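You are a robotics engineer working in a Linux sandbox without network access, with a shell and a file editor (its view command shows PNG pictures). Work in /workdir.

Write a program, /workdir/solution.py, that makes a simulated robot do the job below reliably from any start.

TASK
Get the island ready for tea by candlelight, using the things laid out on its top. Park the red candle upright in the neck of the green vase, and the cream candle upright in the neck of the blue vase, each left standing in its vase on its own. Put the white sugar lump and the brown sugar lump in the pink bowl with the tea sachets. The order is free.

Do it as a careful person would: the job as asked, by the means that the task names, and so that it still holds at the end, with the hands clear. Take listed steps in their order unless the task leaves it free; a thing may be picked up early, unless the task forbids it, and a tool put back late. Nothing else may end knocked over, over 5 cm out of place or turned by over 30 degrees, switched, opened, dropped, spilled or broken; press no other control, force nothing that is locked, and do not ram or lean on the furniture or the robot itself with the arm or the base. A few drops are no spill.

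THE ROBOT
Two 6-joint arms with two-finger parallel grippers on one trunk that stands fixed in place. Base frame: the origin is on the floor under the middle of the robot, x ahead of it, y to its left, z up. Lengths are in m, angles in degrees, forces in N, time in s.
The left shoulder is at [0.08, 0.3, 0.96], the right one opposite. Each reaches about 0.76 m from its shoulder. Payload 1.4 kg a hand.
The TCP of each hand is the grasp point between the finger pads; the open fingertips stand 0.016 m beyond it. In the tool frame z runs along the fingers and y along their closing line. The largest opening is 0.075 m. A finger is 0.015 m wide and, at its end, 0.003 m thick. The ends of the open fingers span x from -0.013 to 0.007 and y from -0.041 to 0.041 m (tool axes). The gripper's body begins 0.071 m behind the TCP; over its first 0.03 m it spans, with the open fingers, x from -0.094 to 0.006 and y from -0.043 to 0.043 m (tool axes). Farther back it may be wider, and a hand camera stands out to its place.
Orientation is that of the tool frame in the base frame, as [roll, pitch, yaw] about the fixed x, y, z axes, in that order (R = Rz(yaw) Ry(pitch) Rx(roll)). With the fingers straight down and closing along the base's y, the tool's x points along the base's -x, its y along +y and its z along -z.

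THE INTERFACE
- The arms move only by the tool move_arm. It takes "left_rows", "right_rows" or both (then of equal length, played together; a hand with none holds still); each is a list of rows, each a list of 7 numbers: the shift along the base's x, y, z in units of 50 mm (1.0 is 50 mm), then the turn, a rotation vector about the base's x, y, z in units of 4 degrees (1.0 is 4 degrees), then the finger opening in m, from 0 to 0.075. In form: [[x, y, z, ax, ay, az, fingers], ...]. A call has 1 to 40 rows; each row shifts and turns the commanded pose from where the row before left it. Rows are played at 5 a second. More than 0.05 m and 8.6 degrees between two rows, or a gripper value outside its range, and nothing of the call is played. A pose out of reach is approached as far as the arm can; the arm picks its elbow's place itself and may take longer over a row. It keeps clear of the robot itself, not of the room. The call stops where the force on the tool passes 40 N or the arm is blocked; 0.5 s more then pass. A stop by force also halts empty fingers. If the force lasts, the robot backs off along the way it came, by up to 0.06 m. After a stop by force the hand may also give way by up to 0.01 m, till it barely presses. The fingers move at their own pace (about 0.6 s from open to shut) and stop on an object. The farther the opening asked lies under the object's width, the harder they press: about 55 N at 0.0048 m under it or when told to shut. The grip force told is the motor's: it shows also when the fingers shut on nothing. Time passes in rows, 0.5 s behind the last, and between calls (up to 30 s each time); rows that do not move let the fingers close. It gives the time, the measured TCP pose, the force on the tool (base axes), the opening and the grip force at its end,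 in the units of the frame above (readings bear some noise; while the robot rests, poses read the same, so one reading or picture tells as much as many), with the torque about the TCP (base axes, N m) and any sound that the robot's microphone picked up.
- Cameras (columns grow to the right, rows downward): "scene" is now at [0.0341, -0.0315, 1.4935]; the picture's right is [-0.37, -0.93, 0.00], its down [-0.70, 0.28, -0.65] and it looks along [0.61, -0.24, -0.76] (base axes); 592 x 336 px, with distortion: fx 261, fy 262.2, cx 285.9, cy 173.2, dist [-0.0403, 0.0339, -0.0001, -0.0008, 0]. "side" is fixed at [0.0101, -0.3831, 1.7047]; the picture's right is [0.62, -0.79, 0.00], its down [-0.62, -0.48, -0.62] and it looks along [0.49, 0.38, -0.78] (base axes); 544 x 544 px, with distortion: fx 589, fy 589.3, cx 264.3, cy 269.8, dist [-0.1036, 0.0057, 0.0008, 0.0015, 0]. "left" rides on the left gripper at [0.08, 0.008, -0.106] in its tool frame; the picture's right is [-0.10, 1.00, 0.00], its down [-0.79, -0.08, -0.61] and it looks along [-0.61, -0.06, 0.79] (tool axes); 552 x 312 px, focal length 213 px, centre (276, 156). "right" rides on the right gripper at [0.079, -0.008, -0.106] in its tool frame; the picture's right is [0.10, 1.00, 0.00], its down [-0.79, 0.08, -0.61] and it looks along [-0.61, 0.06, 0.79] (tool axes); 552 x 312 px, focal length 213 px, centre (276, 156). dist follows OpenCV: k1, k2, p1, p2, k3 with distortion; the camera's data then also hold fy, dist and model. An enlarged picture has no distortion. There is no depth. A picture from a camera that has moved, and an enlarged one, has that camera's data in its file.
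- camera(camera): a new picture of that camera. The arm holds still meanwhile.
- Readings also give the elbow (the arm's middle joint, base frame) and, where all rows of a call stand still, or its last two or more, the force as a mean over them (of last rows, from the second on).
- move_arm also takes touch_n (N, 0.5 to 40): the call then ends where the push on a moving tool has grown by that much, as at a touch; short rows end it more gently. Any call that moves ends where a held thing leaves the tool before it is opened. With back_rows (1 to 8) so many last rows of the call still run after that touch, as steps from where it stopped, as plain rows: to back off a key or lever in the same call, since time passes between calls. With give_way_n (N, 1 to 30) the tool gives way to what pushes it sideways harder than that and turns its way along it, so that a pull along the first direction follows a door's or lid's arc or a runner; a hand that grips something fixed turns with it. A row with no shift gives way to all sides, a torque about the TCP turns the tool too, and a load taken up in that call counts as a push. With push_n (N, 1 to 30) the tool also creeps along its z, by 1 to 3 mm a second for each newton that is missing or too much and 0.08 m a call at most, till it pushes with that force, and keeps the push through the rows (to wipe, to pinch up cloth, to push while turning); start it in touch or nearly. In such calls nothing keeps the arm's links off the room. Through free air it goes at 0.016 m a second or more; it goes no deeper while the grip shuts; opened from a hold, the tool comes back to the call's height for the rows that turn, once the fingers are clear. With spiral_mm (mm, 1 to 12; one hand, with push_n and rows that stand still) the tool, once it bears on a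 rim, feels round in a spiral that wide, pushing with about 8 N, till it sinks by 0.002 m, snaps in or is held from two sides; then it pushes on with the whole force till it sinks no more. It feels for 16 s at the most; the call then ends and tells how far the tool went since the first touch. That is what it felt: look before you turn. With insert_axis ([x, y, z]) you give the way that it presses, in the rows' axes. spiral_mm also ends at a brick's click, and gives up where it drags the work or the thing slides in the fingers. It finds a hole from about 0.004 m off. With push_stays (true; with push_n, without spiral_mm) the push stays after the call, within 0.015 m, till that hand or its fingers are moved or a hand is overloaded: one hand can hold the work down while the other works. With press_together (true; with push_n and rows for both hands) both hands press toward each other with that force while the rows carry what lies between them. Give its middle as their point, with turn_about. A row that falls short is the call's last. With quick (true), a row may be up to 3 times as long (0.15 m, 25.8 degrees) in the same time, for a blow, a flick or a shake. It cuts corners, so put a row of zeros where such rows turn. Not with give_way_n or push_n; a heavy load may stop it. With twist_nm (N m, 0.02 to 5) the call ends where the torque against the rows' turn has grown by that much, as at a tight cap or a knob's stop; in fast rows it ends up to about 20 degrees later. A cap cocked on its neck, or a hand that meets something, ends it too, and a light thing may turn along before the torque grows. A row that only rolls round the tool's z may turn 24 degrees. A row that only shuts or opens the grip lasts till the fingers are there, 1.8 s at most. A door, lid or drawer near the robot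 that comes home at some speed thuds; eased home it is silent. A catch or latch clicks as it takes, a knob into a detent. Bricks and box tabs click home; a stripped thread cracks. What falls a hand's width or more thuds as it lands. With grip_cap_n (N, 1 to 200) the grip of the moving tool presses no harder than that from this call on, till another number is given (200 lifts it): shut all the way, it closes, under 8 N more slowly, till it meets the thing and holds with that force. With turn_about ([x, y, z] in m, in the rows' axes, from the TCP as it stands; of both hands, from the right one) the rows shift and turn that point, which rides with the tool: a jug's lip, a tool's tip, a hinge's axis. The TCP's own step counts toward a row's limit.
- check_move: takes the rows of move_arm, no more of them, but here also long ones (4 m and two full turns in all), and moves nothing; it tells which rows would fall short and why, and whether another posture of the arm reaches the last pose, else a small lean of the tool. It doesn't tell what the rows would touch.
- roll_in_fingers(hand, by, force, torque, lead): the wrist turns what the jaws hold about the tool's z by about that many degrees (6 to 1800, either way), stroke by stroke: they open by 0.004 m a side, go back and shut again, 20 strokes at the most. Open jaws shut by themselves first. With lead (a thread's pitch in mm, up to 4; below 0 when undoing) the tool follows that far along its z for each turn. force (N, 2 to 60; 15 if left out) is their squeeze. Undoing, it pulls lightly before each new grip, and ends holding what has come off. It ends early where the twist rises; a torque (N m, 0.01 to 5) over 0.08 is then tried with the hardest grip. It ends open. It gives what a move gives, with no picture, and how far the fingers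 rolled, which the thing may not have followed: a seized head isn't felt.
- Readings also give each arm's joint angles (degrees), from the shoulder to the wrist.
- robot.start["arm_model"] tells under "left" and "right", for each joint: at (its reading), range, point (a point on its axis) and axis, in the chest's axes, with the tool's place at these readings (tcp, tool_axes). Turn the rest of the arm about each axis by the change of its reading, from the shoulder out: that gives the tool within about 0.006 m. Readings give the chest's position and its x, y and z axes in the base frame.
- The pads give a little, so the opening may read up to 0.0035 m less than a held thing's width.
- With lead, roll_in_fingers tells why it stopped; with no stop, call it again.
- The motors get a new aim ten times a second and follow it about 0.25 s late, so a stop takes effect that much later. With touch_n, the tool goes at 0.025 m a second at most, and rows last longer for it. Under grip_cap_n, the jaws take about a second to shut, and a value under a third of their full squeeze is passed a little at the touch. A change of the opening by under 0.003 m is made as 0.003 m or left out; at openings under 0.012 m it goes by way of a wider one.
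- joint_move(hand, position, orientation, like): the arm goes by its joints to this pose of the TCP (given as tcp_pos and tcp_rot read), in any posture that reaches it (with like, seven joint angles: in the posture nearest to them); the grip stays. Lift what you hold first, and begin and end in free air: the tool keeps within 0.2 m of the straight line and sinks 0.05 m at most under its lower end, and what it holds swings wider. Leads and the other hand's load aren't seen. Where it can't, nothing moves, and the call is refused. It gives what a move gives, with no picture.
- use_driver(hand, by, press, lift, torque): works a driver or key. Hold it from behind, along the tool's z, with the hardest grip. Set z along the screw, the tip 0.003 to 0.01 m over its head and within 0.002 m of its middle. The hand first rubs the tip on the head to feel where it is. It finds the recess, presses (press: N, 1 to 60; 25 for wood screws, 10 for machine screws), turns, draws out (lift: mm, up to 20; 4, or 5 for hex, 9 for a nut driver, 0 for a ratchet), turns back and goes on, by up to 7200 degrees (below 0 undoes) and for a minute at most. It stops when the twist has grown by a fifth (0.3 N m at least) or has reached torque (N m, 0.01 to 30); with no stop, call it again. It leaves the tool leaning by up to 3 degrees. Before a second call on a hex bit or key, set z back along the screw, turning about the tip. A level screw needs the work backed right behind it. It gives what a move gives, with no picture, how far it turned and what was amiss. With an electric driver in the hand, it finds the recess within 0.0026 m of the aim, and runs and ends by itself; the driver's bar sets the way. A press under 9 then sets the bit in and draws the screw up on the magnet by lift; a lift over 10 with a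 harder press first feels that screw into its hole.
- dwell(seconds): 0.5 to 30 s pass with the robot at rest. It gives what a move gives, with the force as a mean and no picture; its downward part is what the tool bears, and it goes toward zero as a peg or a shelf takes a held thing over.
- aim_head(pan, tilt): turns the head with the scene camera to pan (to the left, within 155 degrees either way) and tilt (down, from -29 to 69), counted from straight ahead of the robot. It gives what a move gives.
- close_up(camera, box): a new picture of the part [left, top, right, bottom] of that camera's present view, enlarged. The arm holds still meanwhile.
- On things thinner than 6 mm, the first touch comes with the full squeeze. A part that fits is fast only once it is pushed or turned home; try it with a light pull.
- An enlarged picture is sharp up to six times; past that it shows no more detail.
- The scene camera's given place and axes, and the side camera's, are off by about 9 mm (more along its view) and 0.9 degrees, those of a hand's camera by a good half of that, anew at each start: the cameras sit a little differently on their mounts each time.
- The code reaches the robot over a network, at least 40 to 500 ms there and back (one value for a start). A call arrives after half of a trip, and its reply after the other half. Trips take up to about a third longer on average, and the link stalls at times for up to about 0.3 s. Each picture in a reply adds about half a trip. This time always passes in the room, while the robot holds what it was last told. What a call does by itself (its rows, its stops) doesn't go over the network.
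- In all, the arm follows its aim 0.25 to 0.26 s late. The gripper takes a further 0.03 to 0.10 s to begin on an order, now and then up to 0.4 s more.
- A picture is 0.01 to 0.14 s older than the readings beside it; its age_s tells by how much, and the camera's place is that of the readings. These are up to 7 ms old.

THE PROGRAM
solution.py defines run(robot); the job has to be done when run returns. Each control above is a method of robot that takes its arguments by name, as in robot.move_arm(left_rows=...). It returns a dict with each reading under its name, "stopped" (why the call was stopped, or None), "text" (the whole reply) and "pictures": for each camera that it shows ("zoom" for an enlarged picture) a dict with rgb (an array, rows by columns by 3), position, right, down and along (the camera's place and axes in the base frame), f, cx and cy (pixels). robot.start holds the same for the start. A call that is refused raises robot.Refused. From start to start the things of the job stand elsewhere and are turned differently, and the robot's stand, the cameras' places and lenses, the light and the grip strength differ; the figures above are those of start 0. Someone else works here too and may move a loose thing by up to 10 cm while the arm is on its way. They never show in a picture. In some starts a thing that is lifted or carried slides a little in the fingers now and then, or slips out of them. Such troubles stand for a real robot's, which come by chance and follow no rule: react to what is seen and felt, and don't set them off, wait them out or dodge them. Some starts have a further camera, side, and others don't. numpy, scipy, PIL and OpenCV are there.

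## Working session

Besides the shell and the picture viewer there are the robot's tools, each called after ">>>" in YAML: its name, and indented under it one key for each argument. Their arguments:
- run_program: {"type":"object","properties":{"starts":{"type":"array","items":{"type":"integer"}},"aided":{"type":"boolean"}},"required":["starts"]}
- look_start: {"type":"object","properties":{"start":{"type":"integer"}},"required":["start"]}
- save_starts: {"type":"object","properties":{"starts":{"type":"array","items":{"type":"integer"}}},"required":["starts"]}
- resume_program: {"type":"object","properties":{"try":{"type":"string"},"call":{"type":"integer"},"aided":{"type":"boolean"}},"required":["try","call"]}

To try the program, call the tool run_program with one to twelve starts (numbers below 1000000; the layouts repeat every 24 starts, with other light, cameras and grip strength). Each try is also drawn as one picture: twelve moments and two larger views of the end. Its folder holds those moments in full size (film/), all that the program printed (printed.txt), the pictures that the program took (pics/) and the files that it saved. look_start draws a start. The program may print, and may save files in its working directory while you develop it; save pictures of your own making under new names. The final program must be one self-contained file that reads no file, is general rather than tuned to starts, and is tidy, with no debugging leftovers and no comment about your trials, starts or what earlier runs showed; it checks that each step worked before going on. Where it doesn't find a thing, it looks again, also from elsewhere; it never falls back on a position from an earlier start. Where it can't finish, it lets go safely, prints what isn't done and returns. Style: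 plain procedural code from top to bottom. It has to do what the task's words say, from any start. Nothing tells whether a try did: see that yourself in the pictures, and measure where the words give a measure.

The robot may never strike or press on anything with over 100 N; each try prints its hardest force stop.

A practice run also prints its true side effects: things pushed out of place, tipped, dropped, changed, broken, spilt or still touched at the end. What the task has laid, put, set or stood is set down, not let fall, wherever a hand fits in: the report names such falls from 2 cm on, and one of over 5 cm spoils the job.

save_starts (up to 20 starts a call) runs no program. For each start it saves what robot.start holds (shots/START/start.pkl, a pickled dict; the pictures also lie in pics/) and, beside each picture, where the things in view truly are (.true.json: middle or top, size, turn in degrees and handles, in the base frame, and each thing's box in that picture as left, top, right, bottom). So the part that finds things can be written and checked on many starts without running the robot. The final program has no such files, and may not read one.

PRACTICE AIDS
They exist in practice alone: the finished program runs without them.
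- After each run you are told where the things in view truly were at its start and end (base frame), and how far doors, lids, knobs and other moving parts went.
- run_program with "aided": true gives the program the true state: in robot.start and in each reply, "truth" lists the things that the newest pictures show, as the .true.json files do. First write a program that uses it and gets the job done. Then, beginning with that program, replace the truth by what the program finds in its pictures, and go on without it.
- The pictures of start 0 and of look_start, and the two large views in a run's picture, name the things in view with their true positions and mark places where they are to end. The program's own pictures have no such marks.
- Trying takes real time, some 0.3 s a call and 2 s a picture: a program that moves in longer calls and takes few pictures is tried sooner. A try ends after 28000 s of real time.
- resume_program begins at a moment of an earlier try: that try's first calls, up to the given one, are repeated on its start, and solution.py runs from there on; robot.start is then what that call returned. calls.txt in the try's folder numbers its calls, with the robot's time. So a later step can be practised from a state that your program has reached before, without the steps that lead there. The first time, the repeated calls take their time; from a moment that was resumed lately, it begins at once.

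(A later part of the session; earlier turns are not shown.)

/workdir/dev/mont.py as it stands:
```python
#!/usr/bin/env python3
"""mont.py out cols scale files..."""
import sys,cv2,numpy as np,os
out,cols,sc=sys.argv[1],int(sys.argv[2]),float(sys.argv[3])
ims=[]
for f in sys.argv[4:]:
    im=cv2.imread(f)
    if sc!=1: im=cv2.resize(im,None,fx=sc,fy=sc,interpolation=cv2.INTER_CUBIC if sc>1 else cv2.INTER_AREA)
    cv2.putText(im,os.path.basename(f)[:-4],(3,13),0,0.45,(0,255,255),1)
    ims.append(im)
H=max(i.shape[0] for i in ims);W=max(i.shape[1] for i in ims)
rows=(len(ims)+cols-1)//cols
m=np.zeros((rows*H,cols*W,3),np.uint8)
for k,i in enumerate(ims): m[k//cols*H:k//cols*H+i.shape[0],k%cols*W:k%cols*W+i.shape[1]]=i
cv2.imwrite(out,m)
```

```bash
cd /workdir; grep -v '   move' runs/009_start0/log.txt | grep -v 'plan_vase' | awk '/^\[c1(69|[7-9][0-9])|^\[c2[0-2][0-9]/' | cut -c1-230 | head -90; ls runs/009_start0 | grep -v '^v' | head -20
```

```text
[c169 t321 cpu30]    glide asked [ -0.4  -0.8 -12.6  13.4   0.   -0.4] miss [-1.9  2.6 -9.3] dq [ 0.3  0.9  1.  -0.3 -0.   0.1] lead [-0.2 -0.6 -0.4  0.2 -0.2 -0.3]
[c169 t321 cpu30] >> deliver right red candle
[c170 t321 cpu31] v70 right f308 red candle 1.00 e[ 7.5  5.  -0.1] yaw1 tilt est-1.0 true1 
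[c170 t321 cpu31] >> stand_in_vase right red candle
[c170 t321 cpu32] route right to [ 5.8  2.8 73.4 17.9 -1.9 -0. ] clear [48.2 66.4 55.3 40.  49.6 74.7 65.1 44.4 32.4] min 31 cpu 1.3
[c172 t336 cpu32] >> review
[c173 t336 cpu32] v71 scene f625 blue vase 0.86 e[4.4 8.1]; green vase 0.91 e[10.1  6.9]; pink bowl 0.94 e[ 8.6 11.4]; red candle 1.00 e[10.2  5.8  2.6] yaw32 tilt est89.7 true90; cream candle 1.00 e[5.  6.5 0.2] yaw1; white lump 
[c173 t336 cpu32] route left to [-22.4  33.3  44.6  44.   47.2  92.9] clear [ 44.9  73.7 100.9 123.7 140.5 150.1 151.9 107.8  67.1] min 45 cpu 0.0
[c176 t347 cpu33] v72 left f213 blue vase 0.80 e[3.9 8.8]; green vase 0.80 e[10.1  7.6]; red candle 0.98 e[10.1  7.3  2.8] yaw123 tilt est89.6 true90; cream candle 0.91 e[4.6 7.2 0.2] yaw1 
[c177 t347 cpu33] v73 right f308 red candle 1.00 e[10.7  8.6  3.9] yaw0 tilt est88.4 true90 
[c178 t347 cpu33] v74 left f482 green vase 0.71 e[10.1  7.8]; red candle 0.97 e[9.3 9.2 1.3] yaw128 tilt est89.8 true90 
[c179 t347 cpu33] v75 scene f542 blue vase 0.80 e[3.7 9. ]; green vase 0.94 e[10.1  7.9]; pink bowl 0.91 e[ 8.2 12.8]; red candle 0.99 e[9.2 8.4 1.7] yaw107 tilt est89.7 true90; cream candle 1.00 e[4.5 7.4 0.2] yaw1; white lump 0.
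[c180 t351 cpu33]    glide asked [-0.5 -1.3  5.9 -4.4  0.4  0.3] miss [ 3.3 -1.6 -4.9] dq [-0.4  0.7 -0.2  0.2 -0.5 -0.1] lead [ 0.  -1.   0.7 -1.7  0.6  0.4]
[c181 t352 cpu33]    glide asked [ 0.4 -0.7  0.2 -0.2  0.5  0.1] miss [ 2.  -1.1 -3.7] dq [-0.2  0.2  0.4 -0.4  0.   0.1] lead [ 0.2 -1.3  0.3 -1.3  0.6  0.3]
[c182 t353 cpu33]    glide asked [ 0.2 -0.2 -0.4  0.4 -0.  -0.1] miss [ 0.4 -0.8 -0.6] dq [-0.1 -0.2  0.8 -0.9  0.1  0.2] lead [ 0.3 -1.  -0.4 -0.4  0.5  0.1]
[c183 t353 cpu33] v76 left f512 green vase 0.70 e[10.1  8. ]; red candle 0.99 e[ 8.8 10.4  1.1] yaw-56 tilt est89.5 true90 
[c184 t353 cpu33] v77 scene f581 blue vase 0.79 e[3.6 9.1]; green vase 0.91 e[10.1  8. ]; pink bowl 0.92 e[ 8.2 13. ]; red candle 0.99 e[8.5 8.9 1.6] yaw-69 tilt est89.6 true90; cream candle 1.00 e[4.5 7.5 0.2] yaw1; white lump 0.
[c185 t358 cpu34]    glide asked [ 0.1 -2.7 11.5 -8.3 -0.1 -0.1] miss [-0.7 -0.9  3.4] dq [-0.1 -0.  -0.8  0.7  0.   0.1] lead [ 0.3 -1.   0.4 -1.1  0.4  0. ]
[c186 t359 cpu34]    glide asked [ 0.1  0.   0.8 -0.7 -0.  -0.1] miss [ 0.1  0.5 -1.7] dq [ 0.1  0.   0.2 -0.   0.1  0.2] lead [ 0.3 -1.   0.2 -1.1  0.4 -0.1]
[c187 t359 cpu34] v78 left f564 green vase 0.67 e[10.1  8.1]; red candle 0.99 e[8.7 8.7 3.2] yaw-62 tilt est89.8 true90 
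[c188 t359 cpu34] v79 scene f661 blue vase 0.81 e[3.6 9.1]; green vase 0.89 e[10.1  8.1]; pink bowl 0.95 e[ 8.1 13.1]; red candle 0.99 e[8.6 8.4 3.3] yaw-63 tilt est89.8 true90; cream candle 1.00 e[4.5 7.5 0.2] yaw1; white lump 0.
[c189 t363 cpu34]    glide asked [ -0.   -1.4  11.6 -10.1  -0.1  -0.2] miss [-0.3  0.4  0.1] dq [ 0.1 -0.1  0.1 -0.1  0.2 -0. ] lead [ 0.1 -0.9  0.1 -0.9  0.2 -0.1]
[c190 t363 cpu34] v80 left f633 green vase 0.63 e[10.1  8.2]; red candle 0.97 e[8.8 8.6 3.8] yaw-154 tilt est89.6 true90 
[c191 t363 cpu34] v81 scene f767 blue vase 0.77 e[3.6 9.2]; green vase 0.88 e[10.1  8.1]; pink bowl 0.95 e[ 8.1 13.1]; red candle 1.00 e[8.7 8.5 3.6] yaw-142 tilt est89.6 true90; cream candle 1.00 e[4.6 7.5 0.2] yaw1; white lump 0
[c192 t366 cpu34]    glide asked [ -0.1   0.9  12.7 -13.2  -0.1  -0.1] miss [-2.2 -0.2  6.8] dq [ 0.  -0.8 -0.   0.   0.1  0. ] lead [ 0.1 -0.   0.2 -0.9  0.  -0.1]
[c193 t368 cpu34]    glide asked [-0.   0.8  0.  -0.  -0.1 -0. ] miss [-0.5  0.2  0.8] dq [ 0.  -0.1  0.1 -0.  -0.   0. ] lead [ 0.1  0.1  0.1 -0.9  0.1 -0.1]
[c194 t368 cpu34] v82 left f736 green vase 0.65 e[10.1  8.3]; red candle 0.99 e[9.  8.4 2.9] yaw-151 tilt est89.5 true90 
[c195 t368 cpu35] v83 scene f955 green vase 0.84 e[10.   8.3]; pink bowl 0.93 e[ 8.1 13.2]; cream candle 1.00 e[4.5 7.7 0.2] yaw1; white lump 0.56 e[ 9.3 13.4  0.7] yaw-7 MISSED brown lump 0.30
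[c196 t370 cpu35]    glide asked [ 0.   1.5  4.6 -5.6  0.1 -0.1] miss [0.5 0.1 0.4] dq [ 0.   0.1 -0.2  0.2  0.   0.1] lead [ 0.1  0.   0.4 -1.1  0.  -0.2]
[c198 t376 cpu35]    glide asked [ -0.3 -13.5   5.7   7.8  -0.3  -0. ] miss [4.8 0.7 1.7] dq [ 0.1  1.  -0.3 -1.4  0.1 -0. ] lead [ 0.  -0.9  0.8  0.3 -0.1 -0.2]
[c199 t376 cpu35] v84 left f793 green vase 0.64 e[10.1  8.5]; red candle 1.00 e[9.6 6.5 3.2] yaw-47 tilt est89.3 true90 
[c200 t376 cpu35] v85 scene f1048 green vase 0.83 e[10.   8.5]; pink bowl 0.92 e[ 8.  13.5]; cream candle 1.00 e[4.5 7.9 0.2] yaw1; white lump 0.67 e[ 9.3 13.7  0.7] yaw-6 MISSED brown lump 0.30
[c200 t376 cpu35] >> fetch
[c200 t376 cpu35] >> review
[c201 t376 cpu35] v86 scene f625 blue vase 0.83 e[3.5 9.5]; green vase 0.82 e[10.   8.5]; pink bowl 1.00 e[ 8.  13.5]; cream candle 1.00 e[4.5 7.9 0.2] yaw1; white lump 0.52 e[ 9.3 13.7  0.7] yaw-6 MISSED brown lump 0.00
[c201 t376 cpu36]   plan_spot left [ 399.  -165.9] -270 0.28
[c201 t376 cpu37]   plan_spot right [ 408.4 -197.7] 270 0.14
[c201 t376 cpu37] plan_pick cream candle ('right', array([ 4.8, -0. ,  9.1]), 'tool z', array([-38.3,   0. , -92.4]), 'q', array([31. , 44. , 55.3, 60.9, 11. , 27.8])) cpu 1.3
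[c201 t376 cpu37] route left to [ 70. -15.  75.  75.   0.   0.] clear [ 62.2  73.  147.8 150.  144.8 132.7 114.4  91.2  65. ] min 53 cpu 0.0
[c203 t388 cpu37] >> pick right cream candle
[c204 t390 cpu38] route right to [31.7 44.8 40.2 75.3 11.2 28.5] clear [ 35.9  92.5 108.1  50.2  52.7  65.6  82.3  81.   33.3] min 29 cpu 1.2
[c205 t398 cpu38] >> review
[c206 t398 cpu38] v87 scene f625 blue vase 0.84 e[3.5 9.5]; red candle 1.00 e[9.5 6.6 3.5] yaw-167 tilt est89.2 true90; cream candle 0.98 e[4.5 7.8 0.2] yaw1 
[c207 t398 cpu38] v88 right f213 blue vase 0.90 e[3.5 9.4]; green vase 0.90 e[10.   8.4]; pink bowl 1.00 e[ 8.  13.3]; cream candle 1.00 e[4.5 7.8 0.2] yaw1 MISSED brown lump 0.00
[c208 t398 cpu38] v89 right f304 blue vase 1.00 e[3.5 9.5]; pink bowl 1.00 e[ 8.1 13.4]; cream candle 1.00 e[4.5 7.8 0.2] yaw1 
[c209 t402 cpu38]    glide asked [-0.3 -1.4 10.6 -8.7 -0.1 -0. ] miss [-1.8 -0.1 -3.8] dq [ 0.1  0.5 -0.1  0.4 -0.   0.1] lead [ 0.1 -0.4  0.6 -0.3  0.3  0.3]
[c210 t403 cpu38]    glide asked [-0.1 -0.5  0.1 -0.4  0.  -0.1] miss [-0.2  0.6 -3.5] dq [ 0.1  0.5 -0.2  0.2 -0.   0.2] lead [ 0.  -1.   0.8 -0.4  0.3  0.1]
[c211 t403 cpu38] v90 right f304 cream candle 1.00 e[4.6 7.9 0.2] yaw1 
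[c212 t406 cpu38]    glide asked [-0.5 -0.8  4.  -3.6 -0.1 -0.4] miss [-1.9  0.  -2.3] dq [0.1 0.1 0.2 0.2 0.  0.1] lead [-0.2 -1.4  1.3 -0.8  0.2 -0.1]
[c213 t407 cpu38]    glide asked [-0.1 -0.1 -0.2 -0.2 -0.  -0.1] miss [ 0.4 -0.2 -0.1] dq [-0.1 -0.2  0.5 -0.5 -0.1  0.1] lead [-0.2 -1.2  0.8 -0.4  0.2 -0.2]
[c214 t407 cpu39] v91 right f304 cream candle 0.93 e[4.6 8.  0.2] yaw1 
[c215 t409 cpu39]    glide asked [-0.2  0.1  2.  -1.8 -0.1 -0.3] miss [-2.2 -1.3  0.7] dq [ 0.  -0.8  1.3 -0.5  0.  -0.3] lead [-0.3 -0.7  0.2 -0.1  0.1  0. ]
[c216 t410 cpu39]    glide asked [-0.   0.8 -1.3  0.5 -0.   0.3] miss [ 0.6 -0.8  4.2] dq [-0.1 -0.7  0.4 -0.3  0.  -0.2] lead [-0.2 -0.  -0.3  0.2  0.   0.2]
[c217 t411 cpu39]    glide asked [ 0.1  0.7 -0.4  0.3 -0.   0.2] miss [ 0.9 -1.1  5.1] dq [-0.2 -0.5 -0.1  0.1 -0.  -0.2] lead [-0.1  0.5 -0.1  0.1  0.   0.4]
[c218 t413 cpu39]    glide asked [ 0.2  0.5  0.1 -0.1  0.   0.2] miss [ 0.6 -0.2  0.4] dq [-0.   0.3 -0.6  0.4  0.1  0.1] lead [-0.   0.2  0.5 -0.3 -0.   0.4]
[c220 t418 cpu39]    glide asked [  0.7   1.  -15.5  14.6   0.2   0.7] miss [ 1.4 -3.8 -4.2] dq [-0.6  0.1  0.8 -0.4 -0.4 -0.4] lead [ 0.5  0.1 -0.3  0.2  0.4  0.9]
[c220 t418 cpu39] >> deliver right cream candle
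[c221 t418 cpu39] v92 right f298 blue vase 0.88 e[3.6 9.7]; pink bowl 0.91 e[ 8.1 13.6]; cream candle 1.00 e[4.7 7.  0.8] yaw1 tilt est1.3 true1 
[c221 t418 cpu39] >> set_down right cream candle
[c221 t418 cpu40]   plan_spot right [ 407.8 -192.8] 270 0.14
[c221 t418 cpu41] route right to [ 12.6  17.   85.7  71.9 -22.7 -76.1] clear [32.7 47.6 43.4 40.2 39.5 41.5 44.4 45.6 44.2] min 33 cpu 1.3
[c223 t431 cpu41] >> review
[c224 t431 cpu41] v93 scene f823 blue vase 0.87 e[3.6 9.6]; pink bowl 0.99 e[ 8.1 13.6]; white lump 0.56 e[ 9.4 13.8  0.7] yaw-6 MISSED brown lump 0.30
[c225 t431 cpu41] v94 right f300 cream candle 0.61 e[5.7 4.9 1.9] yaw1 tilt est-0.0 true1 
[c226 t431 cpu41] v95 right f213 blue vase 0.66 e[3.6 9.6]; cream candle 0.58 e[6.5 2.7 2.4] yaw1 tilt est-0.1 true1 
[c227 t435 cpu41]    glide asked [ 0.3 -1.   8.8 -8.6  0.3  0.1] miss [-3.4 -1.9 -0.4] dq [-0.3 -0.7  1.  -0.1 -0.3 -0.2] lead [ 0.1 -0.9  0.3 -0.4  0.1  0.2]
[c228 t437 cpu41]    glide asked [ 0.3  0.7 -1.   0.1  0.3  0.2] miss [-1.  -0.6  2.2] dq [-0.1 -0.5  0.2  0.1 -0.1 -0.2] lead [ 0.2 -0.4  0.  -0.5  0.2  0.4]
[c229 t438 cpu41]    glide asked [ 0.1  0.5 -0.2 -0.1  0.1  0.2] miss [-0.4 -0.5  2.1] dq [-0.1 -0.6  0.3 -0.1 -0.1 -0.2] lead [ 0.3  0.2 -0.2 -0.4  0.3  0.6]
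calls.txt
film
film.png
log.txt
pics
printed.txt
room.npy
room.png
solution.py
```

>>> run_program:
  starts: [1,2,19,20]
  aided: true

```text
start 1: the program ran to its end; ended at 679 s after 292 calls; force stops 0; side effects: none; picture: runs/010_start1/film.png
truly, at the start (base frame, m): dinner candle middle [0.495, -0.34, 0.92], turned -180.0 degrees; dinner candle middle [0.495, -0.26, 0.92], turned -180.0 degrees; sugar lump middle [0.441, -0.119, 0.917], turned 39.0 degrees; tea bowl middle [0.768, -0.305, 0.955], turned 180.0 degrees; brown sugar lump middle [0.4, -0.568, 0.917], turned 147.0 degrees; vase middle [0.55, -0.45, 0.99], turned -180.0 degrees; vase middle [0.55, -0.16, 0.99], turned -180.0 degrees; near island cupboard door middle [0.375, -0.375, 0.508], turned to 0.0 degrees (shut 0.0, open 100.0)
truly, at the end (base frame, m): dinner candle middle [0.551, -0.45, 1.019], turned -178.0 degrees; dinner candle middle [0.548, -0.16, 1.019], turned -144.0 degrees; sugar lump middle [0.764, -0.318, 0.972], turned -9.0 degrees; tea bowl middle [0.768, -0.305, 0.955], turned -180.0 degrees; brown sugar lump middle [0.723, -0.281, 0.955], turned 170.0 degrees
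truly, parts that move: near island cupboard door turns from 0 (shut) to 100 (open) degrees: 0 at the start, 0 to 0 on the way, 0 at the end; rear left hob knob turns from 0 (shut) to 150 (open) degrees: 0 at the start, 0 to 0 on the way, 0 at the end
the red candle is not where it was
the right arm finds no free way
not done: []
calls 292 pics 128 t 678.7 cpu 53

start 2: the program ran to its end; ended at 566 s after 258 calls; force stops 0; side effects: dinner candle is still touched; sugar lump was let fall 3 cm into its place; brown sugar lump was let fall 2 cm into its place; picture: runs/010_start2/film.png
truly, at the start (base frame, m): dinner candle middle [0.545, 0.21, 0.92], turned -180.0 degrees; dinner candle middle [0.545, 0.29, 0.92], turned -180.0 degrees; sugar lump middle [0.447, 0.34, 0.917], turned 157.0 degrees; tea bowl middle [0.818, 0.245, 0.955], turned 180.0 degrees; brown sugar lump middle [0.445, 0.104, 0.917], turned 78.0 degrees; rear left hob knob middle [0.497, -0.455, 0.928], turned to 0.0 degrees (shut 0.0, open 150.0); front left hob knob middle [0.497, -0.525, 0.928], turned to 0.0 degrees (shut 0.0, open 150.0); vase middle [0.6, 0.39, 0.99], turned -180.0 degrees; front left burner cap middle [0.64, -0.365, 0.941], turned -180.0 degrees; rear right hob knob middle [0.497, -0.595, 0.928], turned to 0.0 degrees (shut 0.0, open 150.0); vase middle [0.6, 0.1, 0.99], turned -180.0 degrees; top island drawer middle [0.619, -0.52, 0.761], slid to 0.0 (shut 0.0, open 0.445); near island cupboard door middle [0.425, 0.175, 0.508], turned to 0.0 degrees (shut 0.0, open 100.0); front right hob knob middle [0.497, -0.665, 0.928], turned to 0.0 degrees (shut 0.0, open 150.0); left pan support middle [0.74, -0.365, 0.942], turned -90.0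 degrees
truly, at the end (base frame, m): dinner candle middle [0.595, 0.102, 1.019], turned -124.0 degrees; dinner candle middle [0.47, 0.199, 0.973], turned 107.0 degrees; vase top [0.6, 0.39, 0.914], turned -180.0 degrees; sugar lump middle [0.776, 0.218, 0.955], turned 64.0 degrees; tea bowl middle [0.818, 0.245, 0.955], turned -180.0 degrees; brown sugar lump middle [0.791, 0.291, 0.956], turned 119.0 degrees; vase middle [0.6, 0.39, 0.99], turned -180.0 degrees; vase middle [0.6, 0.1, 0.99], turned -180.0 degrees; tea sachet middle [0.816, 0.242, 0.95], turned -116.0 degrees; tea sachet middle [0.816, 0.238, 0.96], turned -153.0 degrees; tea sachet middle [0.82, 0.245, 0.947], turned -135.0 degrees; tea sachet middle [0.821, 0.25, 0.944], turned -150.0 degrees; tea sachet middle [0.822, 0.244, 0.958], turned -125.0 degrees; tea sachet middle [0.827, 0.251, 0.955], turned -143.0 degrees; tea sachet middle [0.828, 0.247, 0.965], turned -134.0 degrees; rear right hob knob middle [0.497, -0.595, 0.928], turned to 0.0 degrees (shut 0.0, open 150.0)
truly, parts that move: rear left hob knob turns from 0 (shut) to 150 (open) degrees: 0 at the start, 0 to 0 on the way, 0 at the end; front left hob knob turns from 0 (shut) to 150 (open) degrees: 0 at the start, 0 to 0 on the way, 0 at the end; rear right hob knob turns from 0 (shut) to 150 (open) degrees: 0 at the start, 0 to 0 on the way, 0 at the end; top island drawer slides from 0 (shut) to 445 (open) mm: 0 at the start, 0 to 0 on the way, 0 at the end; near island cupboard door turns from 0 (shut) to 100 (open) degrees: 0 at the start, 0 to 0 on the way, 0 at the end; front right hob knob turns from 0 (shut) to 150 (open) degrees: 0 at the start, 0 to 0 on the way, 0 at the end
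the red candle is not where it was
the left arm finds no free way
the left arm finds no free way
the left arm finds no free way
the left arm finds no free way
not done: ['cream candle']
calls 258 pics 114 t 549.3 cpu 69

start 19: the program ran to its end; ended at 572 s after 300 calls; force stops 0; side effects: dinner candle is still touched; picture: runs/010_start19/film.png
truly, at the start (base frame, m): dinner candle middle [0.59, 0.11, 0.92], turned -135.0 degrees; dinner candle middle [0.534, 0.166, 0.92], turned -135.0 degrees; sugar lump middle [0.421, 0.113, 0.917], turned 146.0 degrees; tea bowl middle [0.759, 0.327, 0.955], turned -135.0 degrees; brown sugar lump middle [0.665, -0.112, 0.917], turned -96.0 degrees; vase middle [0.502, 0.276, 0.99], turned -135.0 degrees
truly, at the end (base frame, m): dinner candle middle [0.482, 0.189, 0.967], turned -144.0 degrees; dinner candle middle [0.535, 0.17, 0.92], turned -142.0 degrees; sugar lump middle [0.751, 0.321, 0.973], turned 95.0 degrees; tea bowl middle [0.759, 0.327, 0.955], turned -135.0 degrees; brown sugar lump middle [0.665, -0.112, 0.917], turned -96.0 degrees; vase middle [0.502, 0.276, 0.99], turned -135.0 degrees; vase middle [0.707, 0.071, 0.99], turned -135.0 degrees; tea sachet middle [0.76, 0.323, 0.95], turned -71.0 degrees; tea sachet middle [0.763, 0.321, 0.96], turned -108.0 degrees; tea sachet middle [0.757, 0.333, 0.944], turned -105.0 degrees; tea sachet middle [0.762, 0.33, 0.957], turned -80.0 degrees; tea sachet middle [0.76, 0.338, 0.955], turned -98.0 degrees; tea sachet middle [0.764, 0.336, 0.965], turned -89.0 degrees; round serving board middle [0.859, 0.282, 0.918], turned -59.0 degrees
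truly, parts that move: near island cupboard door turns from 0 (shut) to 100 (open) degrees: 0 at the start, 0 to 0 on the way, 0 at the end
the red candle needs another grip
the right arm finds no free way
the left arm finds no free way
not done: ['brown lump', 'red candle', 'cream candle']
calls 300 pics 111 t 572.0 cpu 63

start 20: the program ran to its end; ended at 521 s after 259 calls; force stops 0; side effects: dinner candle is still touched; picture: runs/010_start20/film.png
truly, at the start (base frame, m): dinner candle middle [0.495, -0.09, 0.92], turned -180.0 degrees; dinner candle middle [0.495, -0.01, 0.92], turned -180.0 degrees; sugar lump middle [0.402, 0.154, 0.917], turned -25.0 degrees; tea bowl middle [0.768, -0.055, 0.955], turned 180.0 degrees; brown sugar lump middle [0.529, -0.29, 0.917], turned 59.0 degrees; vase middle [0.55, 0.09, 0.99], turned -180.0 degrees; vase middle [0.55, -0.2, 0.99], turned -180.0 degrees; rear left hob knob middle [0.447, -0.755, 0.928], turned to 0.0 degrees (shut 0.0, open 150.0); front left burner cap middle [0.59, -0.665, 0.941], turned -180.0 degrees
truly, at the end (base frame, m): dinner candle middle [0.549, -0.2, 1.019], turned -123.0 degrees; dinner candle middle [0.424, -0.212, 0.978], turned -98.0 degrees; sugar lump middle [0.732, -0.089, 0.953], turned -61.0 degrees; tea bowl middle [0.768, -0.055, 0.955], turned 180.0 degrees; brown sugar lump middle [0.756, -0.049, 0.972], turned 25.0 degrees; vase middle [0.55, -0.2, 0.99], turned 180.0 degrees; vase middle [0.55, 0.09, 0.99], turned -180.0 degrees; tea sachet middle [0.767, -0.062, 0.96], turned -153.0 degrees; tea sachet middle [0.766, -0.058, 0.95], turned -116.0 degrees; tea sachet middle [0.772, -0.056, 0.957], turned -125.0 degrees;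 tea sachet middle [0.771, -0.05, 0.944], turned -151.0 degrees; tea sachet middle [0.778, -0.053, 0.965], turned -134.0 degrees; round serving board middle [0.807, -0.158, 0.918], turned -104.0 degrees
truly, parts that move: rear left hob knob turns from 0 (shut) to 150 (open) degrees: 0 at the start, 0 to 0 on the way, 0 at the end; front left hob knob turns from 0 (shut) to 150 (open) degrees: 0 at the start, 0 to 0 on the way, 0 at the end; near island cupboard door turns from 0 (shut) to 100 (open) degrees: 0 at the start, 0 to 0 on the way, 0 at the end
the right arm finds no free way
the right arm finds no free way
the right arm finds no free way
the right arm finds no free way
the right arm finds no free way
not done: ['cream candle']
calls 259 pics 109 t 488.1 cpu 83
```

```bash
cd /workdir; for s in 2 20; do echo == $s; grep -v '   move' runs/010_start$s/log.txt | grep -v 'plan_vase\|glide' | grep -B14 -m1 'free way' | cut -c1-230; done
```

```text
== 2
[c163 t342 cpu23] >> review
[c164 t342 cpu23] v71 scene f597 blue vase 1.00 e[ 8.4 -1.2]; green vase 0.76 e[ 5.1 -3.9]; red candle 1.00 e[ 3.7 -1.1  0.1] yaw-0; cream candle 1.00 e[ 4.6 -2.3  0.2] yaw-0 
[c164 t342 cpu23] plan_pick red candle ('left', array([68.8,  0. ,  8.6]), 'tool z', array([-17.4,   0. , -98.5]), 'q', array([  -6.4,   25.3,   87.6,   64.7,    9.7, -104.4])) cpu 0.6
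[c164 t342 cpu23] >> pick left red candle
[c165 t346 cpu25] route left to [  -5.6   24.4   75.2   78.1    9.7 -103.6] clear [37.7 50.5 76.4 84.3 90.9 71.3 54.3 46.9 46.7] min 38 cpu 1.2
[c167 t358 cpu25] >> review
[c168 t358 cpu25] v72 scene f600 green vase 0.92 e[ 5.1 -3.9]; pink bowl 1.00 e[ 8.  -5.3]; red candle 1.00 e[ 3.7 -1.   0.1] yaw-0; cream candle 1.00 e[ 4.6 -2.3  0.2] yaw-0; brown lump 0.82 e[-2.9 -9.5 11.3] yaw33 MISSED white l
[c169 t358 cpu25] v73 left f213 red candle 1.00 e[ 3.9 -1.2  0. ] yaw-0; cream candle 0.95 e[ 4.6 -2.3  0.2] yaw-0 
[c170 t358 cpu25] v74 left f298 red candle 1.00 e[ 3.9 -1.3  0. ] yaw-0; cream candle 0.92 e[ 4.6 -2.4  0.2] yaw-0 
[c172 t363 cpu25] v75 left f298 red candle 1.00 e[ 3.9 -1.3  0. ] yaw-0 
[c175 t367 cpu25] v76 left f298 red candle 1.00 e[ 3.9 -1.3  0.1] yaw-0 
[c178 t375 cpu25] >> deliver left red candle
[c179 t375 cpu25] v77 left f298 red candle 0.91 e[ 1.5 -1.8  1.2] yaw-1 tilt est-1.8 true1; cream candle 0.92 e[ 4.6 -2.3  0.2] yaw-0 
[c179 t375 cpu25] >> stand_in_vase left red candle
[c179 t375 cpu34] PRINT the left arm finds no free way
== 20
[c236 t456 cpu40] >> review
[c237 t456 cpu40] v99 scene f668 blue vase 0.91 e[-5.7  5.9]; green vase 0.82 e[-3.   4.5]; pink bowl 0.97 e[-2.7  7.5]; red candle 1.00 e[-2.1  3.6  0.6] yaw125 tilt est89.5 true90; cream candle 1.00 e[-4.4  1.9  0. ] yaw0; brown
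[c237 t456 cpu41] plan_pick cream candle ('right', array([67.9,  0. ,  8.4]), 'tool z', array([ -8.7,   0. , -99.6]), 'q', array([-5.6, 17.5, 97.1, 65.3, -5. , 91.2])) cpu 0.6
[c237 t456 cpu41] >> pick right cream candle
[c238 t459 cpu42] route right to [-6.1 16.5 84.7 78.7 -5.  90.8] clear [35.3 45.3 58.5 64.3 62.4 58.6 57.4 54.3 47.4] min 35 cpu 1.2
[c240 t470 cpu42] >> review
[c241 t470 cpu42] v100 scene f671 blue vase 0.90 e[-5.7  5.9]; green vase 0.90 e[-3.   4.5]; pink bowl 0.98 e[-2.7  7.5]; red candle 1.00 e[-2.1  3.5  0.7] yaw126 tilt est89.5 true90; cream candle 1.00 e[-4.4  1.9  0. ] yaw0; brow
[c242 t470 cpu42] v101 right f213 cream candle 1.00 e[-4.4  2.   0. ] yaw0 
[c243 t470 cpu42] v102 right f310 cream candle 0.94 e[-4.5  2.   0. ] yaw0 
[c245 t474 cpu43] v103 right f310 cream candle 0.90 e[-4.5  2.   0. ] yaw0 
[c247 t476 cpu43] v104 right f310 cream candle 0.85 e[-4.5  2.1  0.1] yaw0 
[c254 t488 cpu43] >> deliver right cream candle
[c255 t488 cpu43] v105 right f311 cream candle 0.76 e[-5.9  1.1 -0.2] yaw0 tilt est-0.2 true1 
[c255 t488 cpu43] >> stand_in_vase right cream candle
[c255 t488 cpu51] PRINT the right arm finds no free way
```

View /workdir/runs/010_start2/film.png

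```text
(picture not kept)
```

```bash
cd /workdir; cat dev/off.py; cat dev/plantest.py; for s in 1 19; do echo == $s; grep -v '   move' runs/010_start$s/log.txt | grep 'PRINT\|>> [^r]\|plan_spot\|plan_pick\|find ' | cut -c1-170 | tail -n +9 | head -60; done
```

```text
"""offline helpers: load a saved picture with the belief before it"""
import sys,pickle,numpy as np,cv2
sys.path.insert(0,'/workdir')
import main as M
from main import *
np.set_printoptions(precision=3,suppress=True,linewidth=200)
def load(run,n):
    st,cam,pic,wood,truth=pickle.load(open(f'/workdir/runs/{run}/v{n:03d}.pkl','rb'))
    w=SimpleNamespace(**st); w.truth=truth
    try: w.room=np.load(f'/workdir/runs/{run}/room.npy')
    except Exception: w.room=None
    v=view_of(cam,pic); v.rgb=pic['rgb']; v.wood=wood if wood is not None else USUAL_WOOD
    v.tones=(tones_of(pic['rgb'])-v.wood).astype(np.float32)
    return w,v
def overlay(w,v,names,x,sc=2,reach=3):
    im=cv2.resize(v.rgb[...,::-1].copy(),None,fx=sc,fy=sc,interpolation=cv2.INTER_CUBIC)
    for name in names:
        local,px,nm,_=visible_outline(w,v,name,x)
        if len(px)<2: continue
        off,sh=find_edges(v,name,px,nm,reach); found=sh>0; black=sh>0.06
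        for p,n,o,f,b in zip(px,nm,off,found,black):
            cv2.circle(im,tuple(((p+.5)*sc).astype(int)),1,(0,255,0) if b else (255,255,0) if f else (255,0,255),-1)
            if f: cv2.circle(im,tuple(((p+n*o+.5)*sc).astype(int)),0,(0,0,255),-1)
    return im
def likeim(v,colour,sc=2):
    return cv2.cvtColor(cv2.resize((likeness(v.tones,colour)*255).astype(np.uint8),None,fx=sc,fy=sc),cv2.COLOR_GRAY2BGR)
"""plan offline on true layouts"""
from off import *
import json,time
def world(s):
    st=pickle.load(open(f'/workdir/shots/{s}/start.pkl','rb')); w=new_world(SimpleNamespace(start=st))
    L=s%24
    off={1:(0,-.2,0),2:(.05,.35,0),13:(.05,.35,0),15:(0,.05,0),20:(0,.05,0),22:(0,.05,0),23:(0,.05,0)}.get(L,(0,0,0))
    R=np.eye(3); t=np.array([off[0],off[1],0.]); a=0
    if L in(19,21): a=np.pi/4; R=turn(2,a); t=np.array([.502,.276,0])-R@[.55,.04,0]
    for n,xy in {'blue vase':(.55,.04),'green vase':(.55,-.25),'pink bowl':(.768,-.105),'red candle':(.495,-.14),'cream candle':(.495,-.06)}.items():
        believe_on_table(w,n,R@[*xy,0]+t,np.pi+a,.001,.01)
    for th in json.load(open(f'/workdir/shots/{s}/pics/000_scene.true.json'))['things']:
        if 'lump' in th['name']: believe_on_table(w,'brown lump' if 'brown' in th['name'] else 'white lump',th['centre'],np.radians(th['yaw']),.001,.01)
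    cells=np.stack(np.meshgrid(*map(np.arange,MAP_CELLS),indexing='ij'),-1)*MAP_STEP+MAP_ORIGIN
    c=(cells-t[:2])@R[:2,:2]
    w.room=np.maximum(0,np.min([c[...,0]-.33,.16-c[...,1],c[...,1]+.59,np.hypot(c[...,0]-.81,c[...,1]+.13)-.145],0))
    for h in HANDS: w.read[h]=PARKED[h].copy()
    return w
if __name__=='__main__':
  for s in map(int,sys.argv[1:]):
    w=world(s)
    for name in GOALS:
        t=time.time(); f=final_grips(w,name); r=plan_pick(w,name)
        print(s,name,{h:g.cost.min().round(2) for h,g in f.items()},end=' ')
        if r:
            tool=compose(thing_pose(w,name),r[1]); print(r[0],'shift %.3f'%r[1][0][0],'q',np.degrees(solve(r[0],*tool)).round(),'reach %.2f'%reach_cost(w,r[0],name,tool),end=' ')
            if kind(name)=='candle' or r[0] not in f:
                sp,c=plan_spot(w,r[0],name,r[1],f); print('spot',sp[:2],round(np.degrees(sp[2])),'%.2f'%c,end=' ')
        print('%.1fs'%(time.time()-t))
        if name=='white lump':
            for h in f: way,c=plan_bowl(w,h,name,np.array([0,0,.01])); print('     bowl',h,(way[:3]*1000).round(),np.degrees(way[3:]).round(),round(c,2))
== 1
[c23 t30 cpu2] >> calibrate left
[c40 t90 cpu4] >> calibrate right
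[c55 t131 cpu5] >> fetch
[c56 t131 cpu6] plan_pick white lump ('right', array([ 0. ,  4.4, 12.1]), 'tool z', array([ -0. , -34.2, -94. ]), 'q', array([ 24.6,  24.9,  85.6,  50.1,  -5. , -13.8])) 
[c56 t131 cpu6] >> pick right white lump
[c71 t165 cpu7] >> deliver right white lump
[c71 t165 cpu7] >> put_in_bowl right white lump
[c86 t204 cpu10] >> fetch
[c87 t204 cpu10] plan_pick brown lump ('right', array([-4.4,  0. , 12.1]), 'tool z', array([ 34.2,   0. , -94. ]), 'q', array([-37.6,  27.8,  81.3,  50.9,  -1.5,  -4.1]))
[c87 t204 cpu10] >> pick right brown lump
[c99 t229 cpu11] >> deliver right brown lump
[c99 t229 cpu11] >> put_in_bowl right brown lump
[c116 t272 cpu14] >> fetch
[c117 t272 cpu15]   plan_spot right [ 398.9 -429.7] -270 0.14
[c117 t272 cpu15] plan_pick red candle ('right', array([ 3.6, -0. ,  9. ]), 'tool z', array([-25.9,   0. , -96.6]), 'q', array([-4.5, 34.1, 71.2, 59.8, -1.4, -5.2])) cpu 
[c117 t272 cpu15] >> pick right red candle
[c124 t290 cpu17] PRINT the red candle is not where it was
[c126 t290 cpu17] find red candle in v57 True [(58, 1.0), (58, 0.82)] e[9.2 7.3 0. ] yaw1
[c126 t290 cpu17] >> fetch
[c127 t290 cpu18]   plan_spot right [ 414.2 -492.7] -268 0.17
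[c127 t290 cpu18] plan_pick red candle ('right', array([56.9, -0. ,  8.3]), 'tool z', array([-60.9,   0. , -79.3]), 'q', array([-10.8,  16.1, 103.3,  23.7,  -6.5,  -8.6])
[c127 t290 cpu18] >> pick right red candle
[c143 t325 cpu20] >> deliver right red candle
[c144 t325 cpu20] >> set_down right red candle
[c144 t325 cpu21]   plan_spot right [ 413.7 -504.1] -270 0.17
[c160 t361 cpu23] >> fetch
[c161 t361 cpu24] plan_pick red candle ('right', array([67.9,  0. ,  8.4]), 'tool z', array([ -8.7,   0. , -99.6]), 'q', array([ -13.2,   21.1,   92.2,   65.6,    4.9, -1
[c161 t361 cpu24] >> pick right red candle
[c177 t401 cpu26] >> deliver right red candle
[c178 t401 cpu26] >> stand_in_vase right red candle
[c178 t401 cpu34] PRINT the right arm finds no free way
[c178 t401 cpu34] >> deliver right red candle
[c179 t401 cpu34] >> stand_in_vase right red candle
[c210 t479 cpu39] >> fetch
[c211 t479 cpu40]   plan_spot right [ 398.2 -399.6] -270 0.14
[c211 t479 cpu40] plan_pick cream candle ('right', array([ 3.6, -0. ,  9. ]), 'tool z', array([-25.9,   0. , -96.6]), 'q', array([ 5.7, 34. , 71.1, 59.9,  1.3,  5. ])) cp
[c213 t495 cpu40] >> pick right cream candle
[c227 t525 cpu42] >> deliver right cream candle
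[c228 t525 cpu42] >> set_down right cream candle
[c228 t525 cpu43]   plan_spot right [ 397.7 -395.4] -270 0.14
[c241 t556 cpu45] >> fetch
[c242 t556 cpu46] plan_pick cream candle ('right', array([67.9,  0. ,  8.4]), 'tool z', array([ -8.7,   0. , -99.6]), 'q', array([  5.2,  16.2,  98.7,  65.5,   5. , -84.4
[c242 t556 cpu46] >> pick right cream candle
[c257 t592 cpu47] >> deliver right cream candle
[c258 t592 cpu47] >> stand_in_vase right cream candle
[c288 t658 cpu51] >> fetch
[c292 t679 cpu53] PRINT not done: []
== 19
[c23 t26 cpu2] >> calibrate left
[c38 t66 cpu5] >> calibrate right
[c54 t109 cpu6] >> fetch
[c55 t109 cpu7] plan_pick white lump ('left', array([-0. , -2.7, 11.8]), 'tool z', array([  0. ,  17.4, -98.5]), 'q', array([-26.6,  30. ,  77.3,  62.8,   1.4,   7.8])) c
[c55 t109 cpu7] >> pick left white lump
[c72 t140 cpu8] >> deliver left white lump
[c72 t140 cpu8] >> put_in_bowl left white lump
[c85 t171 cpu10] >> fetch
[c86 t171 cpu11] plan_pick brown lump None cpu 0.2
[c86 t171 cpu11]   plan_spot right [498.4 201.5] -137 1.29
[c86 t171 cpu11] plan_pick red candle ('right', array([32.8, -0. ,  7.6]), 'tool z', array([-70.7,   0. , -70.7]), 'q', array([36.5, 64.8, 26. , 44.5, -6.4, -6.5])) cpu 0
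[c86 t171 cpu11] >> pick right red candle
[c92 t185 cpu12] PRINT the red candle needs another grip
[c92 t185 cpu12] >> fetch
[c93 t185 cpu13] plan_pick brown lump None cpu 0.2
[c93 t185 cpu13]   plan_spot right [563.4 119.3] 210 2.42
[c93 t185 cpu13] plan_pick red candle None cpu 0.5
[c93 t185 cpu14]   plan_spot left [521.3 191.3] -136 0.30
[c93 t185 cpu14]   plan_spot left [534.  185.1] -139 0.22
[c93 t185 cpu14]   plan_spot right [529.8 185.3] -141 0.26
[c93 t185 cpu14] plan_pick cream candle ('left', array([ 5.9, -0. ,  8.9]), 'tool z', array([-50. ,   0. , -86.6]), 'q', array([-20.1,  42.4,  58.6,  65.9, -27.2, -62.9])
[c95 t200 cpu15] >> pick left cream candle
[c113 t234 cpu17] >> deliver left cream candle
[c114 t234 cpu17] >> set_down left cream candle
[c114 t234 cpu18]   plan_spot left [535.6 178.1] -142 0.25
[c129 t258 cpu20] >> fetch
[c130 t258 cpu20] plan_pick brown lump None cpu 0.2
[c130 t258 cpu21]   plan_spot right [430.5 225.4] -103 1.46
[c130 t258 cpu21] plan_pick red candle ('right', array([57.8, -0. ,  7.6]), 'tool z', array([-70.7,   0. , -70.7]), 'q', array([36. , 53.1, 48.5, 33.9, -7. , -7. ])) cpu 
[c131 t269 cpu22] >> pick right red candle
[c156 t310 cpu23] >> deliver right red candle
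[c157 t310 cpu24] >> set_down right red candle
[c157 t310 cpu24]   plan_spot right [568.5 130.2] -149 1.92
[c171 t331 cpu26] >> fetch
[c172 t331 cpu27] plan_pick brown lump None cpu 0.2
[c172 t331 cpu27]   plan_spot left [411.4 274.9] 226 1.27
[c172 t331 cpu27]   plan_spot right [488.9 196. ] 217 1.24
[c172 t331 cpu27] plan_pick red candle ('left', array([ 6.9, -0. ,  8.3]), 'tool z', array([-60.9,   0. , -79.3]), 'q', array([-24.6,  46.2,  54.8,  55.6, -30.2, -49.2]))
[c174 t343 cpu27] >> pick left red candle
[c194 t378 cpu29] >> deliver left red candle
[c195 t378 cpu29] >> set_down left red candle
[c195 t378 cpu30]   plan_spot left [570.7 122.9] -151 2.90
[c211 t403 cpu32] >> fetch
[c212 t403 cpu33] plan_pick brown lump None cpu 0.2
[c212 t403 cpu33]   plan_spot left [557.2 132.1] -148 1.86
[c212 t403 cpu33]   plan_spot right [567.3 125.9] 210 1.75
[c212 t403 cpu33] plan_pick red candle ('left', array([ 6.9, -0. ,  8.3]), 'tool z', array([-60.9,   0. , -79.3]), 'q', array([-25.5,  47. ,  53.5,  55.9, -30. , -48.8]))
[c212 t403 cpu33] >> pick left red candle
[c226 t426 cpu34] >> deliver left red candle
[c227 t426 cpu34] >> set_down left red candle
[c227 t426 cpu35]   plan_spot left [558.5 128.4] 212 1.62
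[c239 t445 cpu37] >> fetch
[c240 t445 cpu37] plan_pick brown lump None cpu 0.2
[c240 t445 cpu38]   plan_spot left [576.9 139.4] -149 3.07
[c240 t445 cpu38]   plan_spot right [563.5 125.8] -150 1.65
[c240 t445 cpu38] plan_pick red candle ('right', array([32.8, -0. ,  7.6]), 'tool z', array([-70.7,   0. , -70.7]), 'q', array([42.8, 55.1, 44.7, 35.8,  7.9,  7.9])) cpu 
[c241 t456 cpu39] >> pick right red candle
[c266 t498 cpu40] >> deliver right red candle
[c267 t498 cpu40] >> set_down right red candle
[c267 t498 cpu41]   plan_spot right [564.2 128.3] 212 1.90
```

```bash
cd /workdir; for s in 1 2 19 20; do echo == $s; grep 'plan_bowl\|>> put_in' runs/010_start$s/log.txt | cut -c1-170 | head -9; done; cd dev; python3 mont.py /tmp/v/a.png 3 0.72 $(for s in 2 19 20; do n=$(grep -A14 -m1 '>> put_in_bowl' ../runs/010_start$s/log.txt | grep -o ' v[0-9]* ' | head -1 | tr -d ' v'); for k in 1 2 3; do ls ../runs/010_start$s/v$(printf %03d $((n+k)))_*.jpg; done; done)
```

```text
== 1
[c56 t131 cpu6]   plan_bowl left [-55.   55.   69.7] [-26.6   0.  -68.8] 36.56
[c56 t131 cpu6]   plan_bowl right [-6.7  7.3 74. ] [-0.6 23.9  0. ] 0.06
[c71 t165 cpu7]   plan_bowl right [-4.6 -8.9 72.3] [-7.2 24.9 -0. ] 0.04
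[c71 t165 cpu7] >> put_in_bowl right white lump
[c87 t204 cpu10]   plan_bowl left [-55.  55.  68.] [-52.5   0.   68.8] 35.08
[c87 t204 cpu10]   plan_bowl right [-11.8  28.3  73. ] [ 5.1 26.6  0.1] 0.12
[c99 t229 cpu11]   plan_bowl right [-31.3   9.7  73.9] [-11.   29.9  -0.3] 0.15
[c99 t229 cpu11] >> put_in_bowl right brown lump
== 2
[c55 t124 cpu7]   plan_bowl left [-41.   -2.   77.7] [-2.4 20.3 -4. ] 0.40
[c55 t124 cpu7]   plan_bowl right [-55.  -55.   68.9] [21.1  0.  68.8] 36.04
[c70 t152 cpu7]   plan_bowl left [-36.   -6.1  77.9] [-2.6 19.8 -1.7] 0.34
[c70 t152 cpu7] >> put_in_bowl left white lump
[c86 t188 cpu11]   plan_bowl left [-26.6  33.1  81.9] [  5.   16.9 -14.4] 0.68
[c86 t188 cpu11]   plan_bowl right [-55. -55.  68.] [21.1  0.  68.8] 35.57
[c96 t204 cpu12]   plan_bowl left [-24.4  29.6  78.9] [-8.9 16.5 13.7] 0.51
[c96 t204 cpu12]   plan_bowl right [-55.  -55.   68.1] [ 47.5   0.  -68.8] 35.84
[c113 t235 cpu14]   plan_bowl left [-21.4  29.2  77.6] [-10.6  15.9  15.8] 0.44
== 19
[c55 t109 cpu7]   plan_bowl left [-6.9  3.2 73.3] [-0.1 24.2 -0. ] 0.06
[c55 t109 cpu7]   plan_bowl right [-55.  -55.   68.2] [29.1  0.  68.8] 43.06
[c72 t140 cpu8]   plan_bowl left [-5.  -3.9 71.8] [-1.6 25.4 -0.1] 0.03
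[c72 t140 cpu8] >> put_in_bowl left white lump
[c86 t171 cpu11]   plan_bowl left [-31.1   6.1  73.5] [-6.1 25.4 -0.1] 0.13
[c86 t171 cpu11]   plan_bowl right [-55. -55.  68.] [29.2  0.  68.8] 41.62
[c93 t185 cpu13]   plan_bowl left [-30.9  -1.7  73.5] [-6.8 26.5  0. ] 0.12
[c93 t185 cpu13]   plan_bowl right [-55. -55.  68.] [29.5  0.  68.8] 43.11
[c130 t258 cpu20]   plan_bowl left [-27.4  -6.1  73.9] [ 6.8 30.6 -0. ] 0.11
== 20
[c56 t107 cpu8]   plan_bowl left [-41.9  12.2  82. ] [-13.4  11.6  18. ] 1.00
[c56 t107 cpu8]   plan_bowl right [-25.3  -4.3  73.9] [20.  21.6 -6. ] 0.13
[c76 t141 cpu9]   plan_bowl right [-18.3 -14.5  74.3] [14.4 20.8 -9. ] 0.10
[c76 t141 cpu9] >> put_in_bowl right white lump
[c92 t176 cpu13]   plan_bowl left [-42.4   7.1  81. ] [-15.6  12.   16.5] 0.98
[c92 t176 cpu13]   plan_bowl right [-25.4  10.8  78.1] [ 25.2  20.  -11.2] 0.22
[c109 t204 cpu14]   plan_bowl right [-19.5  11.5  77. ] [ 21.4  19.6 -12.5] 0.16
[c109 t204 cpu14] >> put_in_bowl right brown lump
```

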